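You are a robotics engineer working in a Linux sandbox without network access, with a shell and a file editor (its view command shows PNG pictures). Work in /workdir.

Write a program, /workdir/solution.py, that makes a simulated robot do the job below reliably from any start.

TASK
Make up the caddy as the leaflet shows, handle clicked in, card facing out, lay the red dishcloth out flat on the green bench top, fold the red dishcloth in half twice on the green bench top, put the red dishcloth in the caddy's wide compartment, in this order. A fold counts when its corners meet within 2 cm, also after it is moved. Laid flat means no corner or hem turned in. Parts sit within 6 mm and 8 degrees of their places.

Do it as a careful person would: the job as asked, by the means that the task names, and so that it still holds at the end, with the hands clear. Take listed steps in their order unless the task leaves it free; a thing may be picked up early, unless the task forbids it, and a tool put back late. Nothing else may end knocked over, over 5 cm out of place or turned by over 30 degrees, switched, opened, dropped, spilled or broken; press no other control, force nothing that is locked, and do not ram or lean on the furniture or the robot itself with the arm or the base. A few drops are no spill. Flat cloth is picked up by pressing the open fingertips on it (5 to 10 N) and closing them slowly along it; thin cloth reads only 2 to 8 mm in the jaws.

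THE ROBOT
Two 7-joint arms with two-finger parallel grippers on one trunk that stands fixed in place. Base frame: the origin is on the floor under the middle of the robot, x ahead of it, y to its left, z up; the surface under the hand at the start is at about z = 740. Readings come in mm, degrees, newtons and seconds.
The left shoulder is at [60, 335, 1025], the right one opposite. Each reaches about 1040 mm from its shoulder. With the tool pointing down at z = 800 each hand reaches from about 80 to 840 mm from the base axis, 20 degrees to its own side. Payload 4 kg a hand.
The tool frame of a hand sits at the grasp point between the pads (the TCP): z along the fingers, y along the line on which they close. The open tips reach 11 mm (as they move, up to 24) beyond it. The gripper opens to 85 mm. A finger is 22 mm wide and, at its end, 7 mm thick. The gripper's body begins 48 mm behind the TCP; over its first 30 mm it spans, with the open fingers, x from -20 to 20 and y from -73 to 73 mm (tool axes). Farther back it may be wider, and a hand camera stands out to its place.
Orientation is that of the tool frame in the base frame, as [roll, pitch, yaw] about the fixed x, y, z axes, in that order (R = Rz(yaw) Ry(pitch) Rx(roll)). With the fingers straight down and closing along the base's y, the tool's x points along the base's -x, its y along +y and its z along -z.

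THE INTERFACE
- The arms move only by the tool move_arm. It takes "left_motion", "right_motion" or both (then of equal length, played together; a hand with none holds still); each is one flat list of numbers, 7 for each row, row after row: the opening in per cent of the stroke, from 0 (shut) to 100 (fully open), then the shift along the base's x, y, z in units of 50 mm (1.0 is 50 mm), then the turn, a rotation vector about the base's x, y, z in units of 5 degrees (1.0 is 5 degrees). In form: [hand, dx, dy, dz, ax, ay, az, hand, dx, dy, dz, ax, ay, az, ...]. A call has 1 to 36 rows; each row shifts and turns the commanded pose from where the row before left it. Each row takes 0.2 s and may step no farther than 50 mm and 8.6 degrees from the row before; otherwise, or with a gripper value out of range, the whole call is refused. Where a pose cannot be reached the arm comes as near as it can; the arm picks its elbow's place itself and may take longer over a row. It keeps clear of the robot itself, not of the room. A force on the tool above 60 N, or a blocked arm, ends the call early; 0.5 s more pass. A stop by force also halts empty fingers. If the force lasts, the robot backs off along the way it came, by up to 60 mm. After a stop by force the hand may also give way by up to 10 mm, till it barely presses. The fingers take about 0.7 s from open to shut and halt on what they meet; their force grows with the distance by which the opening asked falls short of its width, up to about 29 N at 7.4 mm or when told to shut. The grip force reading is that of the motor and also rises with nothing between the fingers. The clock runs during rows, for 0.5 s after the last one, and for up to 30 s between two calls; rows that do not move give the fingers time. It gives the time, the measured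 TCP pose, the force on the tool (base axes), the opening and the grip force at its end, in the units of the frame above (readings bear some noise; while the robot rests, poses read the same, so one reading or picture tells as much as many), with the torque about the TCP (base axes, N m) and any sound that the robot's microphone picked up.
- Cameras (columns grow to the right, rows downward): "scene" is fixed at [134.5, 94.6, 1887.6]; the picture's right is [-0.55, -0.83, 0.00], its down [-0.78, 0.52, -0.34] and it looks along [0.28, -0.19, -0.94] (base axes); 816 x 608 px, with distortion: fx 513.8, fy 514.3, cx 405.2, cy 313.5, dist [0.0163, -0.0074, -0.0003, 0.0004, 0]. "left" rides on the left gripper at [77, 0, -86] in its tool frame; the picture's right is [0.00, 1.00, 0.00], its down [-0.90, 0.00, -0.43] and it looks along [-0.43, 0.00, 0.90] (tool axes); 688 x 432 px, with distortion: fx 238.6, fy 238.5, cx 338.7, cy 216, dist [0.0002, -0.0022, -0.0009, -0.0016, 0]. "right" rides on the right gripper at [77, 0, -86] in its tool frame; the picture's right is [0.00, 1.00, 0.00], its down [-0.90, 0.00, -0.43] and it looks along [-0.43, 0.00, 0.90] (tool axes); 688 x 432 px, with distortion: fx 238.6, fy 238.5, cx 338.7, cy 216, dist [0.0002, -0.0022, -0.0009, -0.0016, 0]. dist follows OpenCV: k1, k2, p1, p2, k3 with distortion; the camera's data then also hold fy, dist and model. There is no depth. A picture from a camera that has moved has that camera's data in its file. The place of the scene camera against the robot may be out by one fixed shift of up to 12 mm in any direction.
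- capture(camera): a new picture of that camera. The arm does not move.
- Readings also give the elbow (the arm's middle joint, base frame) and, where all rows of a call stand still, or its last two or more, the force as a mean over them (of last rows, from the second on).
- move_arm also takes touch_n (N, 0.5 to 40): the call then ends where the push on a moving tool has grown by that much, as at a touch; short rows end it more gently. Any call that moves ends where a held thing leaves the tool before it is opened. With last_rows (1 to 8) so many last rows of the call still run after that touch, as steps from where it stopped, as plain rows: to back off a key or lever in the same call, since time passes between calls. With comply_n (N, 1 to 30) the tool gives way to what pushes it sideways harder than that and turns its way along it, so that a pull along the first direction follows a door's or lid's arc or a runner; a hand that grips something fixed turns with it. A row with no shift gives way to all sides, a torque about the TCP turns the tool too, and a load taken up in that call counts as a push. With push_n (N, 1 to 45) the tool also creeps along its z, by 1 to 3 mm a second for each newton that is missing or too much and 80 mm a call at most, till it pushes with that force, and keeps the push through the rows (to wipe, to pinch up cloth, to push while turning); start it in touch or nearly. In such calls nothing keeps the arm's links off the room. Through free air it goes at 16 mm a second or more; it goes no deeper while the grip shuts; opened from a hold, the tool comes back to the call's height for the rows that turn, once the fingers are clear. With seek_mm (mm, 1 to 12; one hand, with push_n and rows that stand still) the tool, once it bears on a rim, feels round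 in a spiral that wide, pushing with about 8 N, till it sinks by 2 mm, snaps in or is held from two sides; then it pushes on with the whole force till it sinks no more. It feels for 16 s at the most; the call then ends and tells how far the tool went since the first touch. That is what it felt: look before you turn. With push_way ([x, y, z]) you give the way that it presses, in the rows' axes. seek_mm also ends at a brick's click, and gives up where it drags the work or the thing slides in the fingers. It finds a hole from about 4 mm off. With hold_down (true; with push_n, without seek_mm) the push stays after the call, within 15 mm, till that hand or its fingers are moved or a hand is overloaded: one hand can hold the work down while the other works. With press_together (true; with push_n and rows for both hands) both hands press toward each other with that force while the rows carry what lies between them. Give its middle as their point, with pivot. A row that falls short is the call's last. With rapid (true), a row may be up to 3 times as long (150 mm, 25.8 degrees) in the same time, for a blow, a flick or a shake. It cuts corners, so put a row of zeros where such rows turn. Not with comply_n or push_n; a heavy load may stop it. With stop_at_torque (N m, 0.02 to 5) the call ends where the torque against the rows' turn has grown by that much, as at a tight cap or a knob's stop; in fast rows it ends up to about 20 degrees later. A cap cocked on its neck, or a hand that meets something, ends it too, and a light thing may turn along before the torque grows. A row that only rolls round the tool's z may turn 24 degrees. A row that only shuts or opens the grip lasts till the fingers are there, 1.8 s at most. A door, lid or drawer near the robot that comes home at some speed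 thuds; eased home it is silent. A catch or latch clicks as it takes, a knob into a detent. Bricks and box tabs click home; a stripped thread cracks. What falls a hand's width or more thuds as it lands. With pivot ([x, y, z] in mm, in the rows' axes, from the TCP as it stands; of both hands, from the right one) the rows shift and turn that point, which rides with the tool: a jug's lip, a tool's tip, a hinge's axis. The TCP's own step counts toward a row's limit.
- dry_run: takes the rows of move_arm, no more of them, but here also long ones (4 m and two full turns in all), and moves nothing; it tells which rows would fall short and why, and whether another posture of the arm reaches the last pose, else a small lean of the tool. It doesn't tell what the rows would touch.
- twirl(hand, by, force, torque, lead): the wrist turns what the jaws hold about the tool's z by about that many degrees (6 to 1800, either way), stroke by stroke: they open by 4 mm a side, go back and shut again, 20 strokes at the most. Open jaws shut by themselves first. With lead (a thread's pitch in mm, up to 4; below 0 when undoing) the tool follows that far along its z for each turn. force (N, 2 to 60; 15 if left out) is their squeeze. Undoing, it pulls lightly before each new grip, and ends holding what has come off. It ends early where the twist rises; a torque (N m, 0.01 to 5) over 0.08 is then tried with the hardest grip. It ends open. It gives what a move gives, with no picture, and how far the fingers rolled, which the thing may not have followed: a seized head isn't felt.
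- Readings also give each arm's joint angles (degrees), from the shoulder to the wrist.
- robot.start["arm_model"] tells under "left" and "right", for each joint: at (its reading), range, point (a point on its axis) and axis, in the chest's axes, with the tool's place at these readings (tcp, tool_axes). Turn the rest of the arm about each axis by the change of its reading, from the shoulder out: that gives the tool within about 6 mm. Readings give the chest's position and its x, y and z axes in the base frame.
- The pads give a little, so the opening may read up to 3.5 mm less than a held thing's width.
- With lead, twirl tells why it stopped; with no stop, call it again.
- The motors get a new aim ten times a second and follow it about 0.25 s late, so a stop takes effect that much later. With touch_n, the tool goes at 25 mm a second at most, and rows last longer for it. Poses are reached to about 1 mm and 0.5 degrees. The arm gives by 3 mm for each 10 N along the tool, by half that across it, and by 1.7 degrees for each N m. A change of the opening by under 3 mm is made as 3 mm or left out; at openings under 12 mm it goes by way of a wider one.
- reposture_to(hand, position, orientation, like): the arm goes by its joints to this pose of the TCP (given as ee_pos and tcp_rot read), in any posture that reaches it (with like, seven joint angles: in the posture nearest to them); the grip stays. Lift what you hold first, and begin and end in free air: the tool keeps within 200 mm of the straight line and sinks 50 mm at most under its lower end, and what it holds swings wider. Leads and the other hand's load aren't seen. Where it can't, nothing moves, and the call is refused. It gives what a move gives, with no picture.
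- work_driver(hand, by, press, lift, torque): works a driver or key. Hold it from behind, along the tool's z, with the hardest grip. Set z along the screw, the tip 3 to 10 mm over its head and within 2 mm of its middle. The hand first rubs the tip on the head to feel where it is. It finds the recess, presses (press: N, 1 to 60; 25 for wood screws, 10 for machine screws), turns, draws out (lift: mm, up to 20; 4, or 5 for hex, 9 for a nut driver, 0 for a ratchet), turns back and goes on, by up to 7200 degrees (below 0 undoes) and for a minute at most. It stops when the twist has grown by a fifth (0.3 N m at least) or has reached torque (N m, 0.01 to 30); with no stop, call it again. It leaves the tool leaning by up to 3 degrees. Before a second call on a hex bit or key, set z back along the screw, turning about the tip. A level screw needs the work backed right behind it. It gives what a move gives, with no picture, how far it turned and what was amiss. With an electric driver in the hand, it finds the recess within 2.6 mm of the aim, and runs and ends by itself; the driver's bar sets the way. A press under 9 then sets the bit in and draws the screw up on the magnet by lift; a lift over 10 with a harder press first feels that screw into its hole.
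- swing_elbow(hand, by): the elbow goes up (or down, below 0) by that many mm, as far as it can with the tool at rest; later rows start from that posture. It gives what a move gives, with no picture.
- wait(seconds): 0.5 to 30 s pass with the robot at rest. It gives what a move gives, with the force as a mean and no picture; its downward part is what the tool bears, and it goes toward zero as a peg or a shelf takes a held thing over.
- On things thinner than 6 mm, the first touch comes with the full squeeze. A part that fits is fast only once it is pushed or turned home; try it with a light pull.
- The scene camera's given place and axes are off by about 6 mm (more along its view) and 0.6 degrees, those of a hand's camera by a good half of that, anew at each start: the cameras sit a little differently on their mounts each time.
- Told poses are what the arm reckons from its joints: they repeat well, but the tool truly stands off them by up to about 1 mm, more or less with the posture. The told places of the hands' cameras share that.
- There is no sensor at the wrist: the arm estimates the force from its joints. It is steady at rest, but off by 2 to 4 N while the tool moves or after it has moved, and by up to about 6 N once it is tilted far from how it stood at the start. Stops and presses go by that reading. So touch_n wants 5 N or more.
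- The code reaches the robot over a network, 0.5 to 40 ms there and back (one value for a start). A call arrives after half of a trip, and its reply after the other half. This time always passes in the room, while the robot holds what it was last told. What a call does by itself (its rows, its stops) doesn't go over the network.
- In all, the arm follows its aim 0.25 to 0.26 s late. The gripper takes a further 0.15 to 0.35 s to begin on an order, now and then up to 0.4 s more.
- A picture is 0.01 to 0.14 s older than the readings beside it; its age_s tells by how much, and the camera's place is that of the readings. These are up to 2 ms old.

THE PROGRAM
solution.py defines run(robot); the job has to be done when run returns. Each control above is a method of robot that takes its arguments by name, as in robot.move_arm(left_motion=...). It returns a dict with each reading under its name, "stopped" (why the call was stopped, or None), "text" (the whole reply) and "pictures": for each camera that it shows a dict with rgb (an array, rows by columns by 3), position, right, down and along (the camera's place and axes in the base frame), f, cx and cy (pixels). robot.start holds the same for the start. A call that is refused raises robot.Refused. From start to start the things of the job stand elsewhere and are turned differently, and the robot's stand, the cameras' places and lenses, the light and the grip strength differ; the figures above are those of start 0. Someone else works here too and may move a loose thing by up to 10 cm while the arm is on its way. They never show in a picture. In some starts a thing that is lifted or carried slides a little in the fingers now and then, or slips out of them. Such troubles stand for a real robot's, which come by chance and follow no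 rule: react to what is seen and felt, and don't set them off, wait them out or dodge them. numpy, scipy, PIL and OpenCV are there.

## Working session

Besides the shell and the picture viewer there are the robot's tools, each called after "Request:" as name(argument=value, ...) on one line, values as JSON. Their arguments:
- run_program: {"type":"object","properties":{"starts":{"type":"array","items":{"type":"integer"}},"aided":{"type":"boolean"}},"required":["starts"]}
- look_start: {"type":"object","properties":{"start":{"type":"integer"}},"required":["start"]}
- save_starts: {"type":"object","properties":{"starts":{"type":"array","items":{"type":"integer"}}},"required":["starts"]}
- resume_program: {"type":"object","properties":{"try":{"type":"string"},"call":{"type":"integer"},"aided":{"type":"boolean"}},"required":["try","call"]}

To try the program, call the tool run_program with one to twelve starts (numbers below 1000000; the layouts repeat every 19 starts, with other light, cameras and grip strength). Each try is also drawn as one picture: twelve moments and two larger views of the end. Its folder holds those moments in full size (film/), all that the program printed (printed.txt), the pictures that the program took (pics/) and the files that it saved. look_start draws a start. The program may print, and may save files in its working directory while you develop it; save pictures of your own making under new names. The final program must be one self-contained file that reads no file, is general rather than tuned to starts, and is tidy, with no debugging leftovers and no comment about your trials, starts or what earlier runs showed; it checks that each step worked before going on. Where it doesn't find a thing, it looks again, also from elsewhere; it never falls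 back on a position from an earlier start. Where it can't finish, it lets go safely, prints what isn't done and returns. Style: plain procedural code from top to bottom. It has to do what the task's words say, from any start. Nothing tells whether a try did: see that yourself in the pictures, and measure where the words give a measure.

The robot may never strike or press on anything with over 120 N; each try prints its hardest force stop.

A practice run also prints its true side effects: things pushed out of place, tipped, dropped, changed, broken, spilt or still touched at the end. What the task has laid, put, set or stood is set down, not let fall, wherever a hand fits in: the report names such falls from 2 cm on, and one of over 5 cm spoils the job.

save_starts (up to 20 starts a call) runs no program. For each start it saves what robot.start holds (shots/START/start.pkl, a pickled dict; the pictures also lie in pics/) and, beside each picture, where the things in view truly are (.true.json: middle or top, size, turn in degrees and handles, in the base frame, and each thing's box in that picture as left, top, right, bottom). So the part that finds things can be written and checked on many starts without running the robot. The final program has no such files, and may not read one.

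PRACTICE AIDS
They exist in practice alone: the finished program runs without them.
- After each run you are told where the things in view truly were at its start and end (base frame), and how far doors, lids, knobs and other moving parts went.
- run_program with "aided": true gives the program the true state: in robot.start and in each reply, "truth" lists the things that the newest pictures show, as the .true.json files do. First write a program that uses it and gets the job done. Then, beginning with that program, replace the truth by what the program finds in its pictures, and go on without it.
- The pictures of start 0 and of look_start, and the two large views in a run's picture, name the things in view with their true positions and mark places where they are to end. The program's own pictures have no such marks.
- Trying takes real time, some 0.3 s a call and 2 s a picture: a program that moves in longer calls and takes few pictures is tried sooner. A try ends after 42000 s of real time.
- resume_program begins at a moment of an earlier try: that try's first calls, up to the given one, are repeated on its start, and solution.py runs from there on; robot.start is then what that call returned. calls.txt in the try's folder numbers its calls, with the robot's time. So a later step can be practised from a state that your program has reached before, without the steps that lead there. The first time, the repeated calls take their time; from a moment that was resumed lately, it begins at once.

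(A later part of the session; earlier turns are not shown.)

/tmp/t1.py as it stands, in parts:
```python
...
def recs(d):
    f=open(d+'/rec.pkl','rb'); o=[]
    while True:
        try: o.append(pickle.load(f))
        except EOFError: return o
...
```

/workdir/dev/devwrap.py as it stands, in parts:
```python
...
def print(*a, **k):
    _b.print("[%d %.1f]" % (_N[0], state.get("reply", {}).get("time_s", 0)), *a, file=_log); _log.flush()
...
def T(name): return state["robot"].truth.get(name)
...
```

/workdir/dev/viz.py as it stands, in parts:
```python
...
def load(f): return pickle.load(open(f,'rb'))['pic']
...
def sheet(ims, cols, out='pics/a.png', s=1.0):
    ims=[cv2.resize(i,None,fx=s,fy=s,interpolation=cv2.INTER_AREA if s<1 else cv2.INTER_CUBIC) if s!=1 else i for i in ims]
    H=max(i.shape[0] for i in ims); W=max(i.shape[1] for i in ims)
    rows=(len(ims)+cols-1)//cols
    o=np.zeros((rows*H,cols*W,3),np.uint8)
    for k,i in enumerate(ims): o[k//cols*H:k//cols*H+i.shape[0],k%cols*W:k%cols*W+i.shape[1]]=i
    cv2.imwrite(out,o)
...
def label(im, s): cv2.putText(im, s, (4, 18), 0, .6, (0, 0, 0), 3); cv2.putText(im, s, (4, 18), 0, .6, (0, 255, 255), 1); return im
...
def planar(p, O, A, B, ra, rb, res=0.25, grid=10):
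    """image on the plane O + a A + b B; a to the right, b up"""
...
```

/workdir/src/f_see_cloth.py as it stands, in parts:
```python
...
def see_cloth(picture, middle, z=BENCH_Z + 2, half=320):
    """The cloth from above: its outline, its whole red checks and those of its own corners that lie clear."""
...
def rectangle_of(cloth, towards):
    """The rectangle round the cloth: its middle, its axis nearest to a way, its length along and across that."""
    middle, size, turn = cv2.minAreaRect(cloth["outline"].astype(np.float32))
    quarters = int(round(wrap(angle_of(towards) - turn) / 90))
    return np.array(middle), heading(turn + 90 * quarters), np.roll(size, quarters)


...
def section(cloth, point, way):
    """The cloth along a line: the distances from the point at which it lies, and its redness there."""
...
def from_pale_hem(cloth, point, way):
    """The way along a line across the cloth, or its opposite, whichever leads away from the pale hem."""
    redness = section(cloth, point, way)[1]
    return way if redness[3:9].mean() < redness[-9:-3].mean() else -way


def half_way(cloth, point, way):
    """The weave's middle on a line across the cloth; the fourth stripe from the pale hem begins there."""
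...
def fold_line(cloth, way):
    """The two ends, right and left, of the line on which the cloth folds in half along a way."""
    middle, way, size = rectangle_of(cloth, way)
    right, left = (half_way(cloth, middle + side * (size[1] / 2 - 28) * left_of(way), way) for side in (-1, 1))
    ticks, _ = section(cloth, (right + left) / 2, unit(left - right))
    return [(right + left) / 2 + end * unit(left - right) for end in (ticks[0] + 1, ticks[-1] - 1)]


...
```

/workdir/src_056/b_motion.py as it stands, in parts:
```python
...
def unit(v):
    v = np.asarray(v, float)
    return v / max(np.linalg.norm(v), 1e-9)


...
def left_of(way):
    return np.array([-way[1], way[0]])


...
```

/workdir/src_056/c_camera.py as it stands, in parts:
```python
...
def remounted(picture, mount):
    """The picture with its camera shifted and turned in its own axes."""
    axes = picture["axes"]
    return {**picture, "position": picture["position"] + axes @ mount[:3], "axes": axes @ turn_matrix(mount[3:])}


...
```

```bash
cd /workdir; cat dev/f3.py; ls dev/f*.py; grep -n "def raise_ridge" -A22 src_056/g_cloth.py; grep -n "def fold_second" -B16 -A12 src_056/g_cloth.py; cat dev/viz.py
```

```text
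"""fold-2 rows vs outcome"""
import sys,glob; sys.path.insert(0,'/workdir')
from dev.viz import *
np.set_printoptions(precision=0,suppress=True,linewidth=200)
oc=lambda r: np.array(tr(r,'red dishcloth')['own_corners'])
for run in sys.argv[1:]:
  for d in sorted(glob.glob('/workdir/runs/%s_start*'%run)):
    R=recs(d); top=None
    for k,r in enumerate(R):
        if r['call']!='move_arm' or 'slide_fingers' not in r['who'] or 'pinch' not in r['who']: continue
        if 'fold_first' in r['who']: top=np.argsort(oc(R[k-3])[:,0])[:2]
        if 'fold_second' in r['who']:
            c=[q for q in R[k:k+9] if 'carry' in q['who'] and q['call']=='move_arm']
            if len(c)<3: continue
            p=R[k-1]; near='left' if p['left_ee_pos'][0]<p['right_ee_pos'][0] else 'right'; far='left' if near=='right' else 'right'
            a,b,h,l=oc(R[k-3]),oc(r),oc(c[1]),oc(c[2])
            n,f=np.array(p[near+'_ee_pos'][:2]),np.array(p[far+'_ee_pos'][:2]); u=(f-n)/np.linalg.norm(f-n); v=np.array([-u[1],u[0]])
            s=(a[:,:2]-n)@v; t=(a[:,:2]-n)@u
            order=sorted(range(4),key=lambda i:(i not in top, s[i]))
            z=np.clip(a[:,2]-741-2*np.isin(range(4),top),0,14); curl=14.5-np.sqrt(14.5**2-z**2)
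            sp=max(np.linalg.norm(l[i]-l[j]) for i in range(4) for j in range(4))
            print(run,d[-2:],near[0],'TR TL LR LL: dist',(abs(s))[order],'z',(a[:,2]-741)[order],'along',t[order],'moved',(abs(s)-abs((b[:,:2]-n)@v))[order],'hang',(c[1][near+'_ee_pos'][2]-h[:,2])[order],'w %.1f %.1f'%(r[near+'_width'],c[1][near+'_width']),'x',(l[:,0]-l[:,0].mean())[order],'y',(l[:,1]-l[:,1].mean())[order],'%.0f'%sp)
dev/f1.py
dev/f10.py
dev/f11.py
dev/f12.py
dev/f13.py
dev/f2.py
dev/f3.py
dev/f4.py
dev/f5.py
dev/f6.py
dev/f7.py
dev/f8.py
dev/f9.py
98:def raise_ridge(spots):
99-    """Pushes both layers of doubled cloth up into a ridge that runs through two spots; gives the height to take it at."""
100-    hand = max(HANDS, key=lambda h: spots[h][0])
101-    middle = np.mean([p[:2] + 18 * tool_axes(p)[:2, 2] for p in spots.values()], 0)
102-    spot = {hand: touch_pose(hand, middle, spots[hand][3])}
103-    come_over(spot, 66)
104-    press_on(spot, 66, 6)
105-    slide_fingers([hand], 22, push_n=6)
106-    z = here(hand)[2] + 7
107-    move(hand, shifted(here(hand), dz=60), speed=100)
108-    print("ridge", z); take(hand); TC()  #D
109-    return z
110-
111-
112-def release(hands, opening=32.0):
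113-    """Opens the fingers just over the bench so that the pinched lip falls forward, and draws them out from under it."""
114-    opening_paths, leaving_paths = {}, {}
115-    for hand in hands:
116-        set_opening(hand, opening)
117-        state["holds"].pop(hand, None)
118-        slope = max(0, -tool_axes(here(hand))[0, 2])
119-        opening_paths[hand] = [shifted(here(hand), d * AHEAD, d - 2 + 2 * d * slope) for d in (2, 4, 6)]
120-        clear = shifted(opening_paths[hand][-1], (5 + 45 * slope) * AHEAD, 50 * (1 - slope))
390-    if not plan:
391-        raise Setback("the arms do not reach the dishcloth's middle line")
392-    pinch(plan[0], ridge_z=raise_ridge(plan[0]) if doubled else None)
393-    take("right")  #D
394-    carry(plan[1], path)
395-    release(HANDS)
396-    state["cloth"] = np.array([state["front"] + path[-1][0] - 60, path[-1][1]])
397-    return view_cloth(z=1000)
398-
399-
400-def fold_first(cloth):
401-    path = drawing_in(117, lane(), max(195, 480 - state["front"]))
402-    plan = plan_across(*fold_line(cloth, AHEAD), (16, 16), path)
403-    return check_folded(fold(plan, path, doubled=False), SIDE, 18)
404-
405-
406:def fold_second(cloth, leeway):
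407-    path = drawing_in(105, 25, max(180, 440 - state["front"]))
408-    plan = plan_across(*fold_line(cloth, -LEFTWARD), (21, 19), path)
409-    return check_folded(fold(plan, path, doubled=True), SIDE / 2, leeway)
410-
411-
412-def stow(cloth):
413-    """Draws the caddy up to the folded cloth, takes the cloth by its fold and draws it in over the caddy's rim.
414-
415-    The near fingers stay on the flat of the cloth while the far ones push all its layers up against them.
416-    """
417-    rest("left")
418-    bring_caddy(np.array([state["front"] + 165, cloth["outline"][:, 1].min() - 200, -180]), BY_POCKET, state["caddy"][:2])
import cv2, numpy as np, pickle, glob
def load(f): return pickle.load(open(f,'rb'))['pic']
def bgr(p): return np.ascontiguousarray(p['rgb'][:,:,::-1])
def sheet(ims, cols, out='pics/a.png', s=1.0):
    ims=[cv2.resize(i,None,fx=s,fy=s,interpolation=cv2.INTER_AREA if s<1 else cv2.INTER_CUBIC) if s!=1 else i for i in ims]
    H=max(i.shape[0] for i in ims); W=max(i.shape[1] for i in ims)
    rows=(len(ims)+cols-1)//cols
    o=np.zeros((rows*H,cols*W,3),np.uint8)
    for k,i in enumerate(ims): o[k//cols*H:k//cols*H+i.shape[0],k%cols*W:k%cols*W+i.shape[1]]=i
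    cv2.imwrite(out,o)
def project(p, P):
    d = np.asarray(P, float) - p['position']
    z = d @ p['along']; x = d @ p['right'] / z; y = d @ p['down'] / z
    k1, k2, p1, p2, k3 = p['dist']; r2 = x*x + y*y; g = 1 + k1*r2 + k2*r2*r2
    return np.stack([p['cx'] + p['f']*(x*g + 2*p1*x*y + p2*(r2 + 2*x*x)), p['cy'] + p['fy']*(y*g + p1*(r2 + 2*y*y) + 2*p2*x*y)], -1)
def ortho(p, c, half, z=741, res=1.0, yaw=0):
    """x up, y left"""
    t = np.arange(half, -half, -res); X, Y = np.meshgrid(t, t, indexing='ij')
    a = np.radians(yaw); X, Y = X*np.cos(a) - Y*np.sin(a), X*np.sin(a) + Y*np.cos(a)
    uv = project(p, np.stack([X + c[0], Y + c[1], np.full_like(X, z)], -1)).astype(np.float32)
    return cv2.remap(bgr(p), uv[..., 0], uv[..., 1], cv2.INTER_CUBIC)
def recs(run):
    o = []
    with open(run + '/rec.pkl', 'rb') as f:
        while True:
            try: r = pickle.load(f)
            except EOFError: break
            if 'pic' in r: r['file'] = run + '/p%03d.png' % r['n']
            o.append(r)
    return o
def pic(r):
    p = dict(r['pic']); p['rgb'] = np.ascontiguousarray(cv2.imread(r['file'])[:, :, ::-1]); p['position']=np.array(p['position'],float); p['free rows']=245; p['axes']=np.stack([p[k] for k in ('right','down','along')],1); return p
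def shots(run): return [r for r in recs(run) if 'pic' in r]
def tr(r, name): return next((t for t in r.get('truth', []) if t['name'] == name), None)
def label(im, s): cv2.putText(im, s, (4, 18), 0, .6, (0, 0, 0), 3); cv2.putText(im, s, (4, 18), 0, .6, (0, 255, 255), 1); return im
def lib():
    g = {}; exec(''.join(open(f).read() for f in sorted(glob.glob('/workdir/src/*.py'))), g)
    import types; m = types.ModuleType('m'); m.__dict__.update(g); return m
def planar(p, O, A, B, ra, rb, res=0.25, grid=10):
    """image on the plane O + a A + b B; a to the right, b up"""
    a = np.arange(ra[0], ra[1], res); b = np.arange(rb[1], rb[0], -res); X, Y = np.meshgrid(a, b)
    uv = project(p, np.asarray(O) + X[..., None]*np.asarray(A) + Y[..., None]*np.asarray(B)).astype(np.float32)
    im = cv2.remap(bgr(p), uv[..., 0], uv[..., 1], cv2.INTER_CUBIC)
    if grid:
        for v in range(int(np.ceil(ra[0]/grid))*grid, int(ra[1]), grid):
            x = int((v-ra[0])/res); cv2.line(im, (x, 0), (x, 6), (0, 0, 255), 1)
            if v % (2*grid) == 0: cv2.putText(im, str(v), (x-10, 18), 0, .38, (0, 0, 255), 1)
            for w in range(int(np.ceil(rb[0]/grid))*grid, int(rb[1]), grid):
                y = int((rb[1]-w)/res); im[min(y, im.shape[0]-1), min(x, im.shape[1]-1)] = (0, 0, 255); 
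                cv2.circle(im, (x, y), 1, (0, 0, 255), -1) if v % (2*grid) == 0 and w % (2*grid) == 0 else None
        for w in range(int(np.ceil(rb[0]/grid))*grid, int(rb[1]), grid):
            y = int((rb[1]-w)/res); cv2.line(im, (0, y), (6, y), (0, 0, 255), 1)
            if w % (2*grid) == 0: cv2.putText(im, str(w), (8, y+4), 0, .38, (0, 0, 255), 1)
    return im
def axes2(yaw):
    a = np.radians(yaw); return np.array([np.cos(a), np.sin(a), 0]), np.array([-np.sin(a), np.cos(a), 0])
```

```bash
cd /workdir; python dev/f3.py 042 044 2>&1 | cut -c1-230
```

```text
042 31 r TR TL LR LL: dist [146. 146. 149. 147.] z [7. 2. 5. 0.] along [-20. -20. -22. -22.] moved [29. 35. 30. 34.] hang [137. 140. 145. 149.] w 6.5 5.1 x [ 5. -1.  1. -6.] y [ 0.  1. -2.  1.] 11
042 33 r TR TL LR LL: dist [148. 149. 145. 151.] z [4. 7. 0. 6.] along [-18. -15. -20. -17.] moved [41. 32. 36. 28.] hang [139. 144. 156. 159.] w 3.6 3.6 x [11.  5. -8. -9.] y [-8. -1.  5.  5.] 26
042 33 r TR TL LR LL: dist [147. 147. 152. 143.] z [3. 7. 2. 0.] along [-12. -20. -16. -23.] moved [29. 45. 29. 33.] hang [141. 137. 154. 139.] w 4.0 4.0 x [  4.   2. -10.   4.] y [ 4. -6.  8. -4.] 20
042 34 r TR TL LR LL: dist [150. 147. 154. 142.] z [9. 1. 1. 1.] along [-13. -20. -17. -22.] moved [35. 37. 29. 29.] hang [137. 138. 157. 140.] w 4.0 4.0 x [  5.   2. -11.   3.] y [ 2. -5.  4. -2.] 17
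042 35 r TR TL LR LL: dist [146. 148. 149. 147.] z [2. 1. 0. 0.] along [-15. -22. -21. -11.] moved [33. 28. 34. 27.] hang [138. 140. 142. 143.] w 4.4 4.4 x [ 2. -3.  2. -2.] y [ 2. -4. -2.  2.] 9
042 36 r TR TL LR LL: dist [146. 147. 152. 143.] z [2. 3. 0. 2.] along [-19. -19. -21. -23.] moved [37. 27. 29. 25.] hang [141. 143. 161. 143.] w 5.5 4.7 x [  5.   4. -12.   3.] y [ 2. -4.  8. -6.] 21
042 37 r TR TL LR LL: dist [149. 146. 145. 152.] z [1. 2. 0. 0.] along [-24. -17. -25. -22.] moved [29. 31. 30. 25.] hang [140. 131. 143. 143.] w 3.8 3.5 x [ 3.  2.  1. -6.] y [-2. -1.  6. -3.] 12
042 38 r TR TL LR LL: dist [147. 149. 146. 149.] z [7. 3. 3. 0.] along [ -2. -19. -15. -18.] moved [34. 43. 33. 40.] hang [134. 135. 141. 146.] w 4.0 4.0 x [ 4. -1.  1. -4.] y [ 3. -2. -5.  5.] 11
042 39 r TR TL LR LL: dist [146. 150. 144. 152.] z [2. 2. 0. 0.] along [-25. -18. -25. -20.] moved [28. 32. 26. 32.] hang [137. 134. 146. 162.] w 6.5 4.8 x [ 11.   1.   3. -16.] y [-9.  1. -3. 10.] 33
042 40 r TR TL LR LL: dist [147. 142. 146. 149.] z [5. 6. 0. 3.] along [-18. -21. -21. -22.] moved [33. 31. 34. 31.] hang [138. 133. 145. 147.] w 4.9 4.1 x [ 4.  6. -0. -9.] y [ 0. -2.  0.  2.] 16
042 41 r TR TL LR LL: dist [150. 146. 152. 141.] z [ 3. 10.  0.  5.] along [-19. -20. -21. -22.] moved [40. 27. 30. 26.] hang [130. 137. 141. 136.] w 3.5 3.5 x [12. -6. -2. -5.] y [-6.  2. -4.  6.] 22
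042 42 r TR TL LR LL: dist [149. 149. 144. 151.] z [2. 2. 0. 0.] along [-22. -20. -22. -21.] moved [30. 34. 30. 33.] hang [140. 141. 143. 144.] w 4.1 4.1 x [ 2. -2.  2. -2.] y [-4.  3.  1.  0.] 9
044 55 r TR TL LR LL: dist [149. 148. 149. 143.] z [ 6. 10.  0.  2.] along [-15. -21. -16. -24.] moved [33. 28. 32. 26.] hang [143. 141. 145. 141.] w 4.3 4.1 x [-0.  1. -0. -0.] y [ 2. -3.  0.  0.] 14
044 56 r TR TL LR LL: dist [150. 147. 153. 142.] z [3. 8. 0. 5.] along [-14. -25. -12. -27.] moved [34. 25. 31. 23.] hang [140. 142. 157. 143.] w 4.8 4.4 x [  4.   2. -10.   2.] y [  5. -11.  13.  -8.] 27
044 56 r TR TL LR LL: dist [147. 148. 147. 142.] z [ 3. 13.  0. 12.] along [-16. -17. -16. -19.] moved [30. 43. 26. 32.] hang [130. 141. 141. 139.] w 4.4 4.0 x [ 9. -3. -3. -3.] y [-4.  1. -2.  4.] 21
044 58 r TR TL LR LL: dist [147. 148. 153. 142.] z [2. 6. 0. 2.] along [-12. -24. -11. -25.] moved [30. 28. 27. 25.] hang [139. 138. 159. 140.] w 4.0 4.0 x [  6.   2. -12.   3.] y [-9.  5. -4.  8.] 20
044 58 r TR TL LR LL: dist [142. 149. 142. 153.] z [3. 5. 2. 0.] along [ -4. -14. -28. -15.] moved [33. 32. 33. 22.] hang [129. 141. 130. 157.] w 7.2 4.4 x [ 79. -25. -15. -40.] y [-2. -0. -6.  9.] 120
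044 58 r TR TL LR LL: dist [143. 149. 145. 151.] z [8. 2. 0. 0.] along [-20. -19. -22. -22.] moved [29. 30. 22. 23.] hang [136. 139. 156. 173.] w 2.9 2.9 x [ 25.  18. -22. -20.] y [-29. -30.  34.  26.] 79
044 58 r TR TL LR LL: dist [147. 142. 151. 146.] z [7. 5. 0. 0.] along [-14. -19. -17. -21.] moved [31. 43. 31. 30.] hang [139. 136. 145. 144.] w 4.8 4.8 x [ 2.  0.  0. -4.] y [ 1.  0. -2.  0.] 8
044 59 r TR TL LR LL: dist [152. 144. 151. 146.] z [1. 7. 0. 0.] along [-19. -18. -19. -21.] moved [35. 30. 34. 29.] hang [139. 139. 143. 143.] w 4.8 4.5 x [ 5. -3.  3. -6.] y [-4.  3. -1.  1.] 13
044 61 r TR TL LR LL: dist [152. 146. 147. 148.] z [1. 2. 0. 0.] along [-17. -20. -18. -23.] moved [34. 31. 33. 30.] hang [139. 139. 142. 145.] w 4.0 4.0 x [ 3. -3.  1. -2.] y [-2.  3.  0. -1.] 9
044 62 r TR TL LR LL: dist [146. 148. 151. 144.] z [9. 1. 4. 0.] along [-19. -20. -23. -22.] moved [31. 29. 27. 28.] hang [136. 138. 158. 138.] w 4.5 4.5 x [  4.   4. -14.   6.] y [ 0. -6. 10. -6.] 25
044 63 r TR TL LR LL: dist [126. 133. 131. 130.] z [2. 3. 0. 0.] along [-28. -29. -32. -29.] moved [-2.  1. -3.  2.] hang [155. 157. 166. 163.] w 2.9 2.9 x [ 3.  1. -3. -2.] y [-6. -0. -3. 10.] 17
044 63 r TR TL LR LL: dist [148. 145. 151. 144.] z [2. 2. 0. 2.] along [-18. -19. -20. -22.] moved [33. 28. 29. 29.] hang [141. 138. 163. 142.] w 11.5 4.7 x [  4.   7. -15.   3.] y [-1. -5. 12. -7.] 28
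044 63 r TR TL LR LL: dist [144. 134. 147. 133.] z [3. 2. 2. 0.] along [-16. -25. -17. -25.] moved [36. 33. 29. 30.] hang [140. 126. 178. 164.] w 10.8 10.4 x [ 16.  30. -31. -16.] y [-26. -38.  47.  18.] 105
044 63 r TR TL LR LL: dist [144. 141. 139. 155.] z [15. 19.  0.  1.] along [-16. -13. -26. -20.] moved [31. 29. 31. 27.] hang [134. 129. 143. 153.] w 11.5 4.3 x [  1.  10.  -1. -10.] y [ 0.  2. -4.  0.] 28
044 63 r TR TL LR LL: dist [142. 142. 142.  87.] z [5. 1. 0. 0.] along [ -5. -21.  -8.  10.] moved [39. 29. 37. 21.] hang [128. 138. 131. 151.] w 5.0 4.7 x [  9.  -1.   9. -16.] y [ -5. -11.  -9.  26.] 43
044 64 r TR TL LR LL: dist [149. 141. 144. 151.] z [3. 2. 0. 0.] along [-19. -18. -21. -19.] moved [32. 31. 32. 31.] hang [140. 123. 145. 139.] w 4.4 4.4 x [  8.  10.   6. -24.] y [-10.  -3.  -8.  22.] 46
044 64 r TR TL LR LL: dist [143. 149. 150. 143.] z [2. 4. 0. 0.] along [-15. -18. -17. -18.] moved [24. 27. 25. 25.] hang [134. 142. 159. 141.] w 12.7 4.0 x [  5.   5. -15.   5.] y [-2. -8. 16. -6.] 31
044 64 r TR TL LR LL: dist [142. 144. 151. 142.] z [17. 11.  0.  5.] along [ -8. -24. -19. -21.] moved [33. 25. 29. 25.] hang [130. 138. 144. 137.] w 6.0 4.0 x [ 3.  0. -1. -2.] y [ 0. -2. -1.  3.] 16
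044 66 r TR TL LR LL: dist [147. 148. 151. 144.] z [2. 2. 0. 0.] along [-20. -23. -21. -23.] moved [34. 29. 26. 28.] hang [135. 140. 155. 138.] w 4.5 4.5 x [  9.   0. -12.   3.] y [-9.  6. -5.  9.] 21
044 66 r TR TL LR LL: dist [149. 148. 152. 144.] z [2. 4. 0. 0.] along [-10. -22. -14. -24.] moved [33. 44. 30. 32.] hang [142. 124. 159. 143.] w 4.5 4.0 x [  1.  17. -15.  -2.] y [  6. -16.  10.  -0.] 42
044 66 r TR TL LR LL: dist [148. 145. 147. 148.] z [2. 2. 0. 0.] along [-14. -19. -12. -21.] moved [38. 28. 35. 27.] hang [137. 138. 145. 144.] w 4.8 4.8 x [ 3.  0. -1. -3.] y [-2.  4.  2. -2.] 8
```

```bash
cd /workdir; for f in dev/f7.py dev/f8.py dev/f9.py; do echo "== $f"; cat $f; done | cut -c1-250 | head -80
```

```text
== dev/f7.py
"""skew of the flat cloth against the offset after fold 1"""
import sys,glob; sys.path.insert(0,'/workdir')
from dev.viz import *
np.set_printoptions(precision=1,suppress=True,linewidth=200)
oc=lambda r: np.array(tr(r,'red dishcloth')['own_corners'])
for run in sys.argv[1:]:
  for d in sorted(glob.glob('/workdir/runs/%s_start*'%run)):
    R=recs(d); hist=[]
    for k,r in enumerate(R):
        if r['call']=='capture' and 'lay_out_flat' in r['who'] and 'view_cloth' in r['who'] and tr(r,'red dishcloth'):
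            c=oc(r); D=lambda i,j: np.linalg.norm(c[i]-c[j])
            if min(D(0,2),D(1,3))>395:
                s='%+.0f'%(D(0,2)-D(1,3))
                if not hist or hist[-1][1]<k-3: hist.append((s,k))
        if r['call']=='move_arm' and 'slide_fingers' in r['who'] and 'fold_first' in r['who'] and 'pinch' in r['who']:
            c=oc(R[k-3]); top=np.argsort(c[:,0])[:2]; low=[i for i in range(4) if i not in top]
            tR,tL=sorted(top,key=lambda i:c[i,1]); lR,lL=sorted(low,key=lambda i:c[i,1])
            cs=[q for q in R[k:k+12] if 'carry' in q['who'] and q['call']=='move_arm']
            v=[q for q in R[k:k+16] if q['call']=='capture' and 'view_cloth' in q['who']]
            if len(cs)<3 or not v: continue
            off=lambda e:(e[tR,1]-e[lR,1]+e[tL,1]-e[lL,1])/2
            D=lambda i,j: np.linalg.norm(c[i]-c[j])
            print(run,d[-2:],'d02-d13',[h[0] for h in hist],'nearR',tR,'nearL',tL,'sides %.0f %.0f %.0f %.0f'%(D(0,1),D(1,2),D(2,3),D(3,0)),'z',(c[:,2]-741).astype(int),'pred %+.1f'%((D(tL,lR)-D(tR,lL))*0.707),'pinched %+.1f hang %+.1f laid %+.1f end
            hist=[]
== dev/f8.py
"""flat views before fold 1: plan view, enhanced, with affine residuals of the checks"""
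import sys,glob; sys.path.insert(0,'/workdir')
from dev.viz import *
m=lib(); m.__dict__['print']=lambda *a,**k:None
ims=[]
for a in sys.argv[1:]:
    d='/workdir/runs/'+a.replace('_','_start'); R=recs(d)
    k=next(k for k,r in enumerate(R) if 'fold_first' in r['who'])
    r=[q for q in R[:k] if q['call']=='capture'][-1]
    oc=np.array(tr(r,'red dishcloth')['own_corners']); mid=oc[:,:2].mean(0)
    p=pic(r); c=m.see_cloth(p,mid)
    C=np.array([q.mean(0) for q in c['checks']])
    _,way,_=m.rectangle_of(c,m.AHEAD); W=np.array([way,m.left_of(way)])
    ij=np.round(((C-C.mean(0))@W.T)/48.8+2.5); A=np.c_[ij,np.ones(len(ij))]
    M=np.linalg.lstsq(A,C,rcond=None)[0]; res=C-A@M
    print(a,r['n'],len(C),'skew mm',round(6*M[0]@M[1]/49,1),'cells',np.linalg.norm(M[:2],axis=1).round(1),'true',round(np.linalg.norm(oc[0]-oc[2])-np.linalg.norm(oc[1]-oc[3]),1))
    im=ortho(p,mid,170,742,0.65).astype(np.float32)
    g=im[...,2]; im=np.clip((g-np.percentile(g[150:350,150:350],5))*5+60,0,255).astype(np.uint8); im=cv2.cvtColor(im,cv2.COLOR_GRAY2BGR)
    px=lambda q:(int((170-(q[1]-mid[1]))/0.65),int((170-(q[0]-mid[0]))/0.65))
    sq=(ij-2.5)*48.9@W+C.mean(0)
    U,_,V=np.linalg.svd((sq-sq.mean(0)).T@(C-C.mean(0))); sq=(sq-sq.mean(0))@(U@V)+C.mean(0)
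    for q,s in zip(C,sq): cv2.arrowedLine(im,px(s),px(s+6*(q-s)),(0,0,255),2)
    for i,q in enumerate(oc): cv2.putText(im,str(i),px(q),0,.6,(0,255,255),2)
    ims.append(label(im,a))
sheet(ims,3)
== dev/f9.py
import sys,glob; sys.path.insert(0,'/workdir')
from dev.viz import *
rows=[]
for d in sorted(glob.glob('/workdir/runs/05[6]_start*')+glob.glob('/workdir/runs/044_start*')):
    for r in recs(d):
        t=tr(r,'red dishcloth')
        if not t or r['call']!='move_arm': continue
        c=np.array(t['own_corners']); D=lambda i,j: np.linalg.norm(c[i]-c[j])
        rows.append((max(D(0,2),D(1,3)),D(0,2),D(1,3),d[-11:],r['n'],r['who'][1:5],c[:,2].max()))
rows.sort(key=lambda x:-x[0])
for x in rows[:8]: print('%.0f %.0f'%x[1:3],*x[3:])
print()
for x in [x for x in rows if x[2]>x[1]][:5]: print('%.0f %.0f'%x[1:3],*x[3:])
```

```bash
cd /workdir; cat > dev/g1.py <<'E'
"""finger midline in the left camera against the calibrated mount"""
import sys,glob,re; sys.path.insert(0,'/workdir')
from dev.viz import *
from scipy.spatial.transform import Rotation
m=lib()
def mount_of(d,h='left'):
    l=[x for x in open(d+'/log.txt') if 'calibrate '+h in x]
    return np.array([float(v) for v in re.findall(r'\[([^\]]*)\]',l[-1])[2].split()])
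ims=[]
for d in sorted(glob.glob('/workdir/runs/056_start*')):
    R=recs(d); last=None
    for r in R:
        if 'left_ee_pos' in r: last=r
        if r['call']=='capture' and 'raise_ridge' in r['who'] and r['kw']['camera']=='left':
            p=m.remounted(pic(r),mount_of(d)); A=Rotation.from_euler('xyz',last['left_tcp_rot'],degrees=True).as_matrix(); O=np.array(last['left_ee_pos'])
            im=planar(p,O+A[:,0]*11,A[:,1],-A[:,2],(-30,30),(-35,15),res=0.2,grid=0)
            for y in (-last['left_width']/2,last['left_width']/2): 
                x=int((y+30)/0.2); cv2.line(im,(x,0),(x,40),(0,255,255),1); cv2.line(im,(x,190),(x,250),(0,255,255),1)
            ims.append(label(im,d[-2:]+' %.1f'%last['left_width'])); break
sheet(ims,4)
E
python dev/g1.py; grep -n "def calibrate" -A28 src/d_see_parts.py
```

```text
201:def calibrate(hand, caddy):
202-    """Finds how a hand's camera sits on its mount, and the caddy's place, from five views of its rim."""
203-    views = [((0, 100), 960, 180), ((0, -60), 1000, 180), ((0, -10), 930, 90), ((0, 60), 960, 10), ((50, 90), 910, 110)]
204-    for _ in range(3):
205-        pictures = [look(hand, [*(caddy[:2] + shift), BENCH_Z + 40], z, 180 + SIDE_OF[hand] * (yaw - 180))
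206-                    for shift, z, yaw in views]
207-        place, share, mount = fit(pictures, "caddy", BENCH_Z, caddy, calibrate=True)
208-        print("calibrate", hand, place, "%.2f" % share, mount, ERR("caddy", place))  #D
209-        if share > 0.7:
210-            state["mount"][hand] = mount
211-            return place
212-        caddy = locate(hand, "caddy", BENCH_Z, caddy)
213-    raise Trouble("the caddy is not to be seen")
214-
215-
216-def bench_corner(picture):
217-    """The bench top's front right corner, a finger's breadth inside of where its green begins."""
218-    def first_rise(slope):
219-        return np.flatnonzero(slope > 0.4 * slope.max())[0] + 15
220-
221-    red, green, blue = np.moveaxis(picture["rgb"].astype(np.float32) + 20, 2, 0)
222-    middle, half = np.array([400, -400]), 400
223-    plan = plan_view(picture, np.log(green * green / (red * blue)), middle, half, BENCH_Z)
224-    along_y, along_x = np.gradient(cv2.GaussianBlur(np.clip(plan, 0, 0.25), (0, 0), 4))
225-    front = 170 + first_rise(np.median(along_x[400:750, 170:450], 0))
226-    return middle - half + [front, 100 + first_rise(np.median(along_y[100:500, front + 20:front + 250], 1))]
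```

View /workdir/pics/a.png

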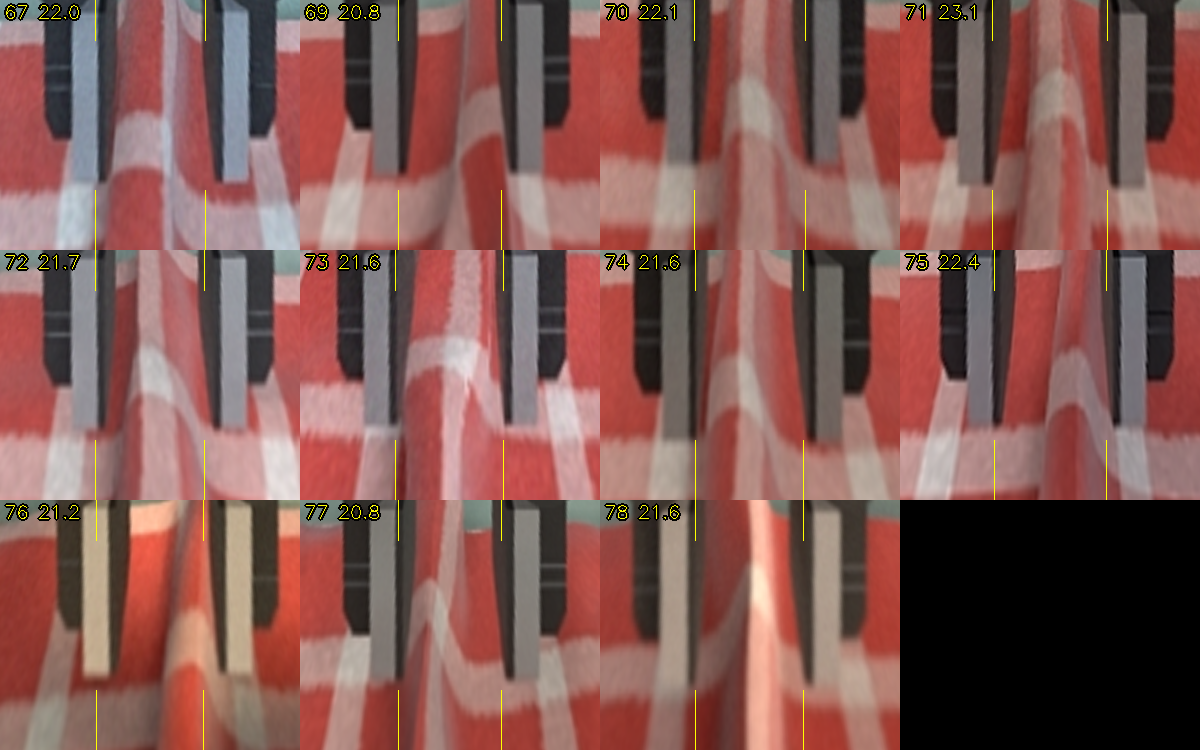

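```bash
cd /workdir; cat > /tmp/r.py <<'E'
import numpy as np
np.set_printoptions(precision=2,suppress=True,linewidth=200)
D=np.load('/tmp/o.npy'); o,p28,p70,p117,sy,pale,skew,n,cen,cl=D.T[:10]
pr=sy*(2*pale-1)
if np.corrcoef(pr,o)[0,1]<0: pr=-pr
for name,X in dict(none=[np.ones_like(o)*0],pr=[pr],p28=[p28],p28sy=[p28,sy],p28p70=[p28,p70],prp28=[pr,p28],prp28sy=[pr,p28,sy],all=[pr,p28,p70,p117,sy,skew]).items():
    X=np.array(X).T; w=np.linalg.lstsq(X,o,rcond=None)[0]; r=o-X@w
    print(name,w,'sd %.2f max %.1f'%(r.std(),abs(r).max()),'first only sd %.2f'%r[n==1].std())
print(np.sort(o).round(1))
E
python /tmp/r.py
cat > /tmp/w.py <<'E'
import sys,glob; sys.path.insert(0,'/workdir')
from dev.viz import *
for d in sorted(glob.glob('/workdir/runs/056_start*')):
    R=recs(d); o=[]
    for k,r in enumerate(R):
        if r['call']=='move_arm' and 'come_over' in r['who'] and 'raise_ridge' in r['who'] and 'press_on' in R[k+1]['who']:
            o.append('w %.1f %.1f %.1f dy %+.1f %+.1f z %.1f %.1f'%(r['left_width'],R[k+1]['left_width'],R[k+2]['left_width'],R[k+1]['left_ee_pos'][1]-r['left_ee_pos'][1],R[k+2]['left_ee_pos'][1]-r['left_ee_pos'][1],r['left_ee_pos'][2],R[k+2]['left_ee_pos'][2]))
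    print(d[-2:],' | '.join(o))
E
python /tmp/w.py
```

```text
none [0.] sd 6.32 max 26.5 first only sd 5.04
pr [4.29] sd 4.81 max 22.2 first only sd 3.67
p28 [0.86] sd 5.23 max 26.7 first only sd 3.50
p28sy [ 1.37 -2.78] sd 4.91 max 24.1 first only sd 3.62
p28p70 [0.19 0.99] sd 4.93 max 23.6 first only sd 3.53
prp28 [3.44 0.5 ] sd 4.43 max 23.2 first only sd 2.84
prp28sy [ 3.59  1.05 -3.1 ] sd 3.93 max 20.1 first only sd 2.35
all [ 2.82  0.    0.9   0.4  -2.81  0.74] sd 3.23 max 15.1 first only sd 2.21
[-26.5 -18.  -10.  -10.   -9.5  -7.5  -7.   -7.   -6.5  -6.5  -6.   -6.   -5.   -5.   -5.   -4.5  -4.5  -4.5  -4.5  -4.5  -4.5  -4.5  -4.   -4.   -4.   -4.   -3.5  -3.5  -3.   -3.   -2.5  -2.5  -2.5
  -2.   -2.   -1.5  -1.   -1.   -0.5  -0.   -0.   -0.   -0.    0.5   1.    1.5   1.5   2.    2.    2.5   2.5   3.    3.5   3.5   4.    4.    5.    5.5   5.5   5.5   6.5   7.    7.    7.5   8.    9.5
  11.5  12.5]
67 w 66.1 66.1 66.7 dy -0.1 -0.4 z 788.9 759.0 | w 66.4 66.4 66.7 dy +0.6 +0.0 z 787.7 759.0 | w 66.1 66.1 66.4 dy -0.1 -0.7 z 788.4 759.3
68 
69 w 66.0 66.0 67.3 dy +1.6 +1.0 z 788.0 758.9 | w 66.0 66.0 66.0 dy +1.9 +2.0 z 788.5 759.5 | w 66.3 66.3 66.3 dy +0.2 +0.3 z 787.2 759.7
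70 w 66.0 66.0 66.5 dy +0.2 +0.0 z 789.2 758.9
71 w 66.0 66.0 66.9 dy -0.4 -0.7 z 787.9 759.2
72 w 66.5 66.5 66.5 dy +0.6 +0.1 z 788.5 759.4
73 w 66.4 66.4 66.9 dy +0.4 -0.2 z 788.2 758.9 | w 65.9 65.9 66.9 dy -0.3 -0.9 z 788.9 758.9 | w 65.9 65.9 66.4 dy +1.4 +1.0 z 789.0 759.0
74 w 66.0 66.0 66.7 dy +0.0 +0.0 z 787.8 759.0
75 w 66.4 66.4 66.8 dy +0.7 +0.4 z 788.3 759.1 | w 66.4 66.4 66.4 dy +0.1 -0.2 z 787.9 759.6
76 w 66.4 66.4 67.2 dy +0.5 +0.1 z 787.3 759.0 | w 66.4 66.4 66.8 dy +1.8 +1.8 z 787.7 759.0 | w 66.4 66.4 67.2 dy +2.4 +1.6 z 788.6 758.8
77 w 66.4 66.4 66.8 dy +0.1 -0.3 z 787.9 759.2 | w 66.0 66.0 66.0 dy +0.3 +0.4 z 788.3 759.6 | w 66.4 66.4 66.4 dy +0.0 -0.2 z 787.9 759.5
78 w 66.5 66.5 67.2 dy +1.8 +1.0 z 788.4 758.9
```

```bash
cd /workdir; cat > dev/g2.py <<'E'
"""skew of the flat weave (picture) against the offset after fold 1"""
import sys,glob,re; sys.path.insert(0,'/workdir')
from dev.viz import *
m=lib(); g=m.see_cloth.__globals__; g['print']=lambda *a,**k:None
oc=lambda r: np.array(tr(r,'red dishcloth')['own_corners'])
def mount_of(d):
    l=[x for x in open(d+'/log.txt') if 'calibrate left' in x]
    return np.array([float(v) for v in re.findall(r'\[([^\]]*)\]',l[-1])[2].split()])
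out=[]
for run in sys.argv[1:]:
  for d in sorted(glob.glob('/workdir/runs/%s_start*'%run)):
    R=recs(d); n=0
    for k,r in enumerate(R):
        if r['call']=='capture' and 'lay_out_flat' in r['who'] and 'view_cloth' in r['who']: flat=r
        if r['call']=='move_arm' and 'slide_fingers' in r['who'] and 'fold_first' in r['who']: top=np.argsort(oc(R[k-3])[:,0])[:2]
        if r['call']=='capture' and 'fold_first' in r['who'] and 'view_cloth' in r['who'] and k+1<len(R) and 'fold_second' in R[k+1]['who']:
            n+=1
            c=oc(r); low=[i for i in range(4) if i not in top]
            tR,tL=sorted(top,key=lambda i:c[i,1]); lR,lL=sorted(low,key=lambda i:c[i,1])
            oR,oL=c[lR,1]-c[tR,1],c[lL,1]-c[tL,1]
            F=m.see_cloth(m.remounted(pic(flat),mount_of(d)),oc(flat)[:,:2].mean(0))
            a,b=m.fold_line(F,m.AHEAD); u=m.unit(b-a); a,b=m.fold_line(F,-m.LEFTWARD); v=m.unit(b-a)
            sk=290*u@v
            cloth=m.see_cloth(m.remounted(pic(r),mount_of(d)),c[:,:2].mean(0)+[70,0])
            mid,way,size=m.rectangle_of(cloth,m.LEFTWARD); back=m.left_of(way)
            e=[]
            for dist in (20,70,125):
                pt=mid+(size[1]/2-dist)*back; t,red=m.section(cloth,pt,way)
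                e.append(2*((t[0]+t[-1])/2-(m.half_way(cloth,pt,way)-pt)@way))
            sy=m.from_pale_hem(cloth,mid+25*back,way)@way
            t,red=m.section(cloth,mid+25*way,-back); pale=red[3:9].mean()<red[20:30].mean()-0.4
            a,b=m.fold_line(cloth,-m.LEFTWARD); v=m.unit(b-a)
            ends=[mid+s*100*way for s in (-1,1)]; E=[p-back*m.section(cloth,p,-back)[0][-1] for p in ends]
            tops=290*v@m.unit(E[1]-E[0])
            out.append((oR,oL,sk,tops,*e,sy,sy*(2*pale-1),n))
            print(d[-11:],n,'oR %+5.1f oL %+5.1f | flat skew %+5.1f  top skew %+5.1f | pic %+5.1f %+5.1f %+5.1f sy %+d pr %+d'%out[-1][:9],'z',(c[[tR,tL,lR,lL],2]-741).astype(int))
np.save('/tmp/o2.npy',out)
E
python dev/g2.py 042 043 044 056 2>&1 | grep -v "^\S* [2-9] " ; cat > /tmp/r.py <<'E'
import numpy as np
np.set_printoptions(precision=2,suppress=True,linewidth=200)
D=np.load('/tmp/o2.npy'); D=D[(D[:,-1]<=1)&(abs(D[:,0]-D[:,1])<12)]; oR,oL,sk,tops,p20,p70,p125,sy,pr,n=D.T; o=(oR+oL)/2; print(len(o))
for name,X in dict(none=[o*0],pr=[pr],sk=[sk],tops=[tops],p20=[p20],dp=[p20-p125],sk_pr=[sk,pr],tops_pr=[tops,pr],sk_tops=[sk,tops],sk_dp=[sk,p20-p125],tops_dp=[tops,p20-p125],all=[sk,tops,p20,p70,p125,sy,pr]).items():
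    X=np.array(X).T; w=np.linalg.lstsq(X,o,rcond=None)[0]; r=o-X@w
    print(name,w,'sd %.2f max %.1f'%(r.std(),abs(r).max()))
E
python /tmp/r.py
```

```text
042_start31 1 oR  -3.0 oL  +1.0 | flat skew  +1.4  top skew  +5.5 | pic  +4.1  +1.6  +1.1 sy +0 pr +0 z [7 2 5 0]
042_start33 1 oR  +3.0 oL  +2.0 | flat skew  +3.1  top skew  +1.6 | pic  +3.3  +1.2  +2.9 sy +1 pr +1 z [4 7 0 6]
042_start34 1 oR  -4.0 oL  -5.0 | flat skew  -1.8  top skew  -2.9 | pic  -2.3  -3.0  -1.3 sy -1 pr -1 z [9 1 1 1]
042_start35 1 oR  -3.0 oL  -1.0 | flat skew  -1.2  top skew -11.3 | pic  +4.0  +3.7  +1.0 sy +1 pr -1 z [2 1 0 0]
042_start36 1 oR  -6.0 oL  -4.0 | flat skew  -0.4  top skew  -6.4 | pic  -4.3  -1.4  +3.1 sy -1 pr -1 z [2 3 0 2]
042_start37 1 oR  +4.0 oL  +6.0 | flat skew  +3.6  top skew  +3.6 | pic  +4.7  +3.1  +2.1 sy +0 pr +0 z [1 2 0 0]
042_start38 1 oR  +1.0 oL  +0.0 | flat skew  +5.3  top skew  -1.1 | pic  -2.3  +1.2  -0.4 sy +0 pr +0 z [7 3 3 0]
042_start39 1 oR  +2.0 oL  +2.0 | flat skew  +0.1  top skew  +5.4 | pic  +4.1  +2.5  +2.4 sy +1 pr +1 z [2 2 0 0]
042_start40 1 oR  +1.0 oL  +7.0 | flat skew  +3.0  top skew  -1.5 | pic  +4.5  -0.3  +0.4 sy +1 pr +1 z [5 6 0 3]
042_start41 1 oR  -2.0 oL  -5.0 | flat skew  -0.9  top skew  -0.4 | pic  -2.3  -2.1  +0.1 sy -1 pr -1 z [ 3 10  0  5]
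042_start42 1 oR  +5.0 oL  +2.0 | flat skew  +3.0  top skew  -0.1 | pic  +2.7  +5.0  +2.8 sy +1 pr +1 z [2 2 0 0]
043_start43 1 oR  -6.0 oL  -2.0 | flat skew  -0.3  top skew  -0.8 | pic  -4.1  -1.4  -1.2 sy -1 pr -1 z [12  3  1  0]
043_start44 1 oR +13.0 oL +12.0 | flat skew  -7.1  top skew  +6.5 | pic  +6.5  +7.7  +1.2 sy +1 pr -1 z [1 3 0 0]
043_start45 1 oR  +5.0 oL  +3.0 | flat skew  +3.4  top skew  -1.2 | pic  +2.9  +1.9  +2.4 sy +0 pr +0 z [2 2 0 0]
043_start48 1 oR  +5.0 oL  +6.0 | flat skew  +3.0  top skew  +6.9 | pic  +6.8  +4.8  +3.3 sy +0 pr +0 z [2 2 0 0]
043_start49 1 oR -12.0 oL  -2.0 | flat skew  -3.3  top skew -11.6 | pic  -7.1  -3.8  -1.1 sy +0 pr +0 z [2 8 0 0]
043_start50 1 oR  -6.0 oL  -3.0 | flat skew  -0.3  top skew  -3.5 | pic  -0.1  +2.1  +1.2 sy +0 pr +0 z [1 2 0 2]
043_start53 1 oR  -7.0 oL  -2.0 | flat skew  -0.7  top skew  +1.8 | pic  -3.1  -1.1  -1.4 sy -1 pr -1 z [2 2 0 0]
043_start54 1 oR +18.0 oL  +5.0 | flat skew  -5.0  top skew  +6.1 | pic  -1.0  +1.3  -1.4 sy -1 pr +1 z [8 5 8 0]
044_start55 1 oR  +0.0 oL  -5.0 | flat skew  +2.7  top skew  -4.7 | pic  -2.3  -0.9  +0.5 sy -1 pr -1 z [ 6 10  0  2]
044_start56 1 oR  -3.0 oL  -5.0 | flat skew -16.6  top skew  -6.0 | pic  -2.1  -2.8  +0.1 sy +0 pr +0 z [3 8 0 5]
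044_start58 1 oR  -6.0 oL  -6.0 | flat skew  -3.2  top skew  -6.7 | pic  -7.2  -1.5  +2.6 sy -1 pr -1 z [2 6 0 2]
044_start59 1 oR  +1.0 oL  +2.0 | flat skew  -0.2  top skew  +1.3 | pic  -2.7  -1.7  -2.6 sy -1 pr +1 z [1 7 0 0]
044_start61 1 oR  +5.0 oL  +2.0 | flat skew  +2.0  top skew  +2.8 | pic  +2.8  +2.3  +2.0 sy +1 pr +1 z [1 2 0 0]
044_start62 1 oR  -5.0 oL  -4.0 | flat skew  +0.8  top skew  -0.2 | pic  -1.4  -2.8  -0.9 sy -1 pr -1 z [9 1 4 0]
044_start63 1 oR  -6.0 oL  -4.0 | flat skew  -1.3  top skew  -5.4 | pic  -3.7  -2.5  +0.0 sy -1 pr -1 z [2 3 0 0]
044_start64 1 oR  +5.0 oL +10.0 | flat skew  +6.1  top skew  +4.5 | pic  +3.5  +3.1  +0.2 sy +1 pr +1 z [3 2 0 0]
044_start66 1 oR  -4.0 oL  -4.0 | flat skew  -2.6  top skew  +1.6 | pic  -1.9  -1.0  -2.0 sy +0 pr +0 z [2 2 0 0]
056_start67 1 oR  -5.0 oL  -4.0 | flat skew  -8.1  top skew  -4.8 | pic  -4.2  -0.9  -1.7 sy -1 pr -1 z [3 3 0 0]
056_start69 1 oR  +3.0 oL  +3.0 | flat skew  +3.5  top skew  -1.3 | pic  +3.3  +0.5  +2.1 sy +0 pr +0 z [2 2 0 0]
056_start70 1 oR  -9.0 oL -11.0 | flat skew  -5.7  top skew  -3.4 | pic -10.5  -3.5  +1.3 sy -1 pr -1 z [2 1 0 0]
056_start71 1 oR  -4.0 oL  +4.0 | flat skew  +0.3  top skew  +6.6 | pic  +6.8  +4.9  +2.0 sy +1 pr -1 z [2 2 0 0]
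056_start72 1 oR  -1.0 oL  +0.0 | flat skew  +1.1  top skew  -4.2 | pic  -0.3  -1.9  -2.4 sy -1 pr -1 z [4 2 3 0]
056_start73 1 oR  +1.0 oL  +4.0 | flat skew  -2.9  top skew  -1.6 | pic  -3.4  -1.6  -2.9 sy -1 pr +1 z [ 1 10  0  1]
056_start74 1 oR  +0.0 oL  -2.0 | flat skew  +3.2  top skew  -4.9 | pic  -1.1  -0.2  +0.6 sy -1 pr -1 z [2 2 0 0]
056_start75 1 oR  +4.0 oL +10.0 | flat skew  +2.8  top skew  +1.1 | pic  +2.5  +3.1  +1.6 sy +1 pr +1 z [2 2 0 2]
056_start76 1 oR  +6.0 oL  +5.0 | flat skew  +3.5  top skew  +1.1 | pic  +3.3  +3.7  +4.1 sy +1 pr +1 z [1 2 0 0]
056_start77 1 oR  -8.0 oL  +0.0 | flat skew  -0.1  top skew  -5.3 | pic  +2.0  -0.9  +2.6 sy +1 pr -1 z [3 2 0 0]
056_start78 1 oR  -1.0 oL  +3.0 | flat skew  +2.0  top skew  +1.1 | pic  -4.1  -5.3  -3.1 sy +0 pr +0 z [11  2  0  0]
38
none [0.] sd 4.74 max 12.5
pr [3.29] sd 3.42 max 15.8
sk [0.48] sd 4.31 max 15.9
tops [0.65] sd 3.67 max 8.3
p20 [0.87] sd 3.05 max 6.9
dp [0.95] sd 3.22 max 7.5
sk_pr [0.12 3.05] sd 3.39 max 16.4
tops_pr [0.37 2.36] sd 3.08 max 12.4
sk_tops [0.27 0.57] sd 3.51 max 10.7
sk_dp [0.23 0.86] sd 3.10 max 9.6
tops_dp [0.3  0.72] sd 3.00 max 6.8
all [-0.01 -0.04  0.49  1.06 -0.45 -2.02  2.73] sd 1.93 max 6.7
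```

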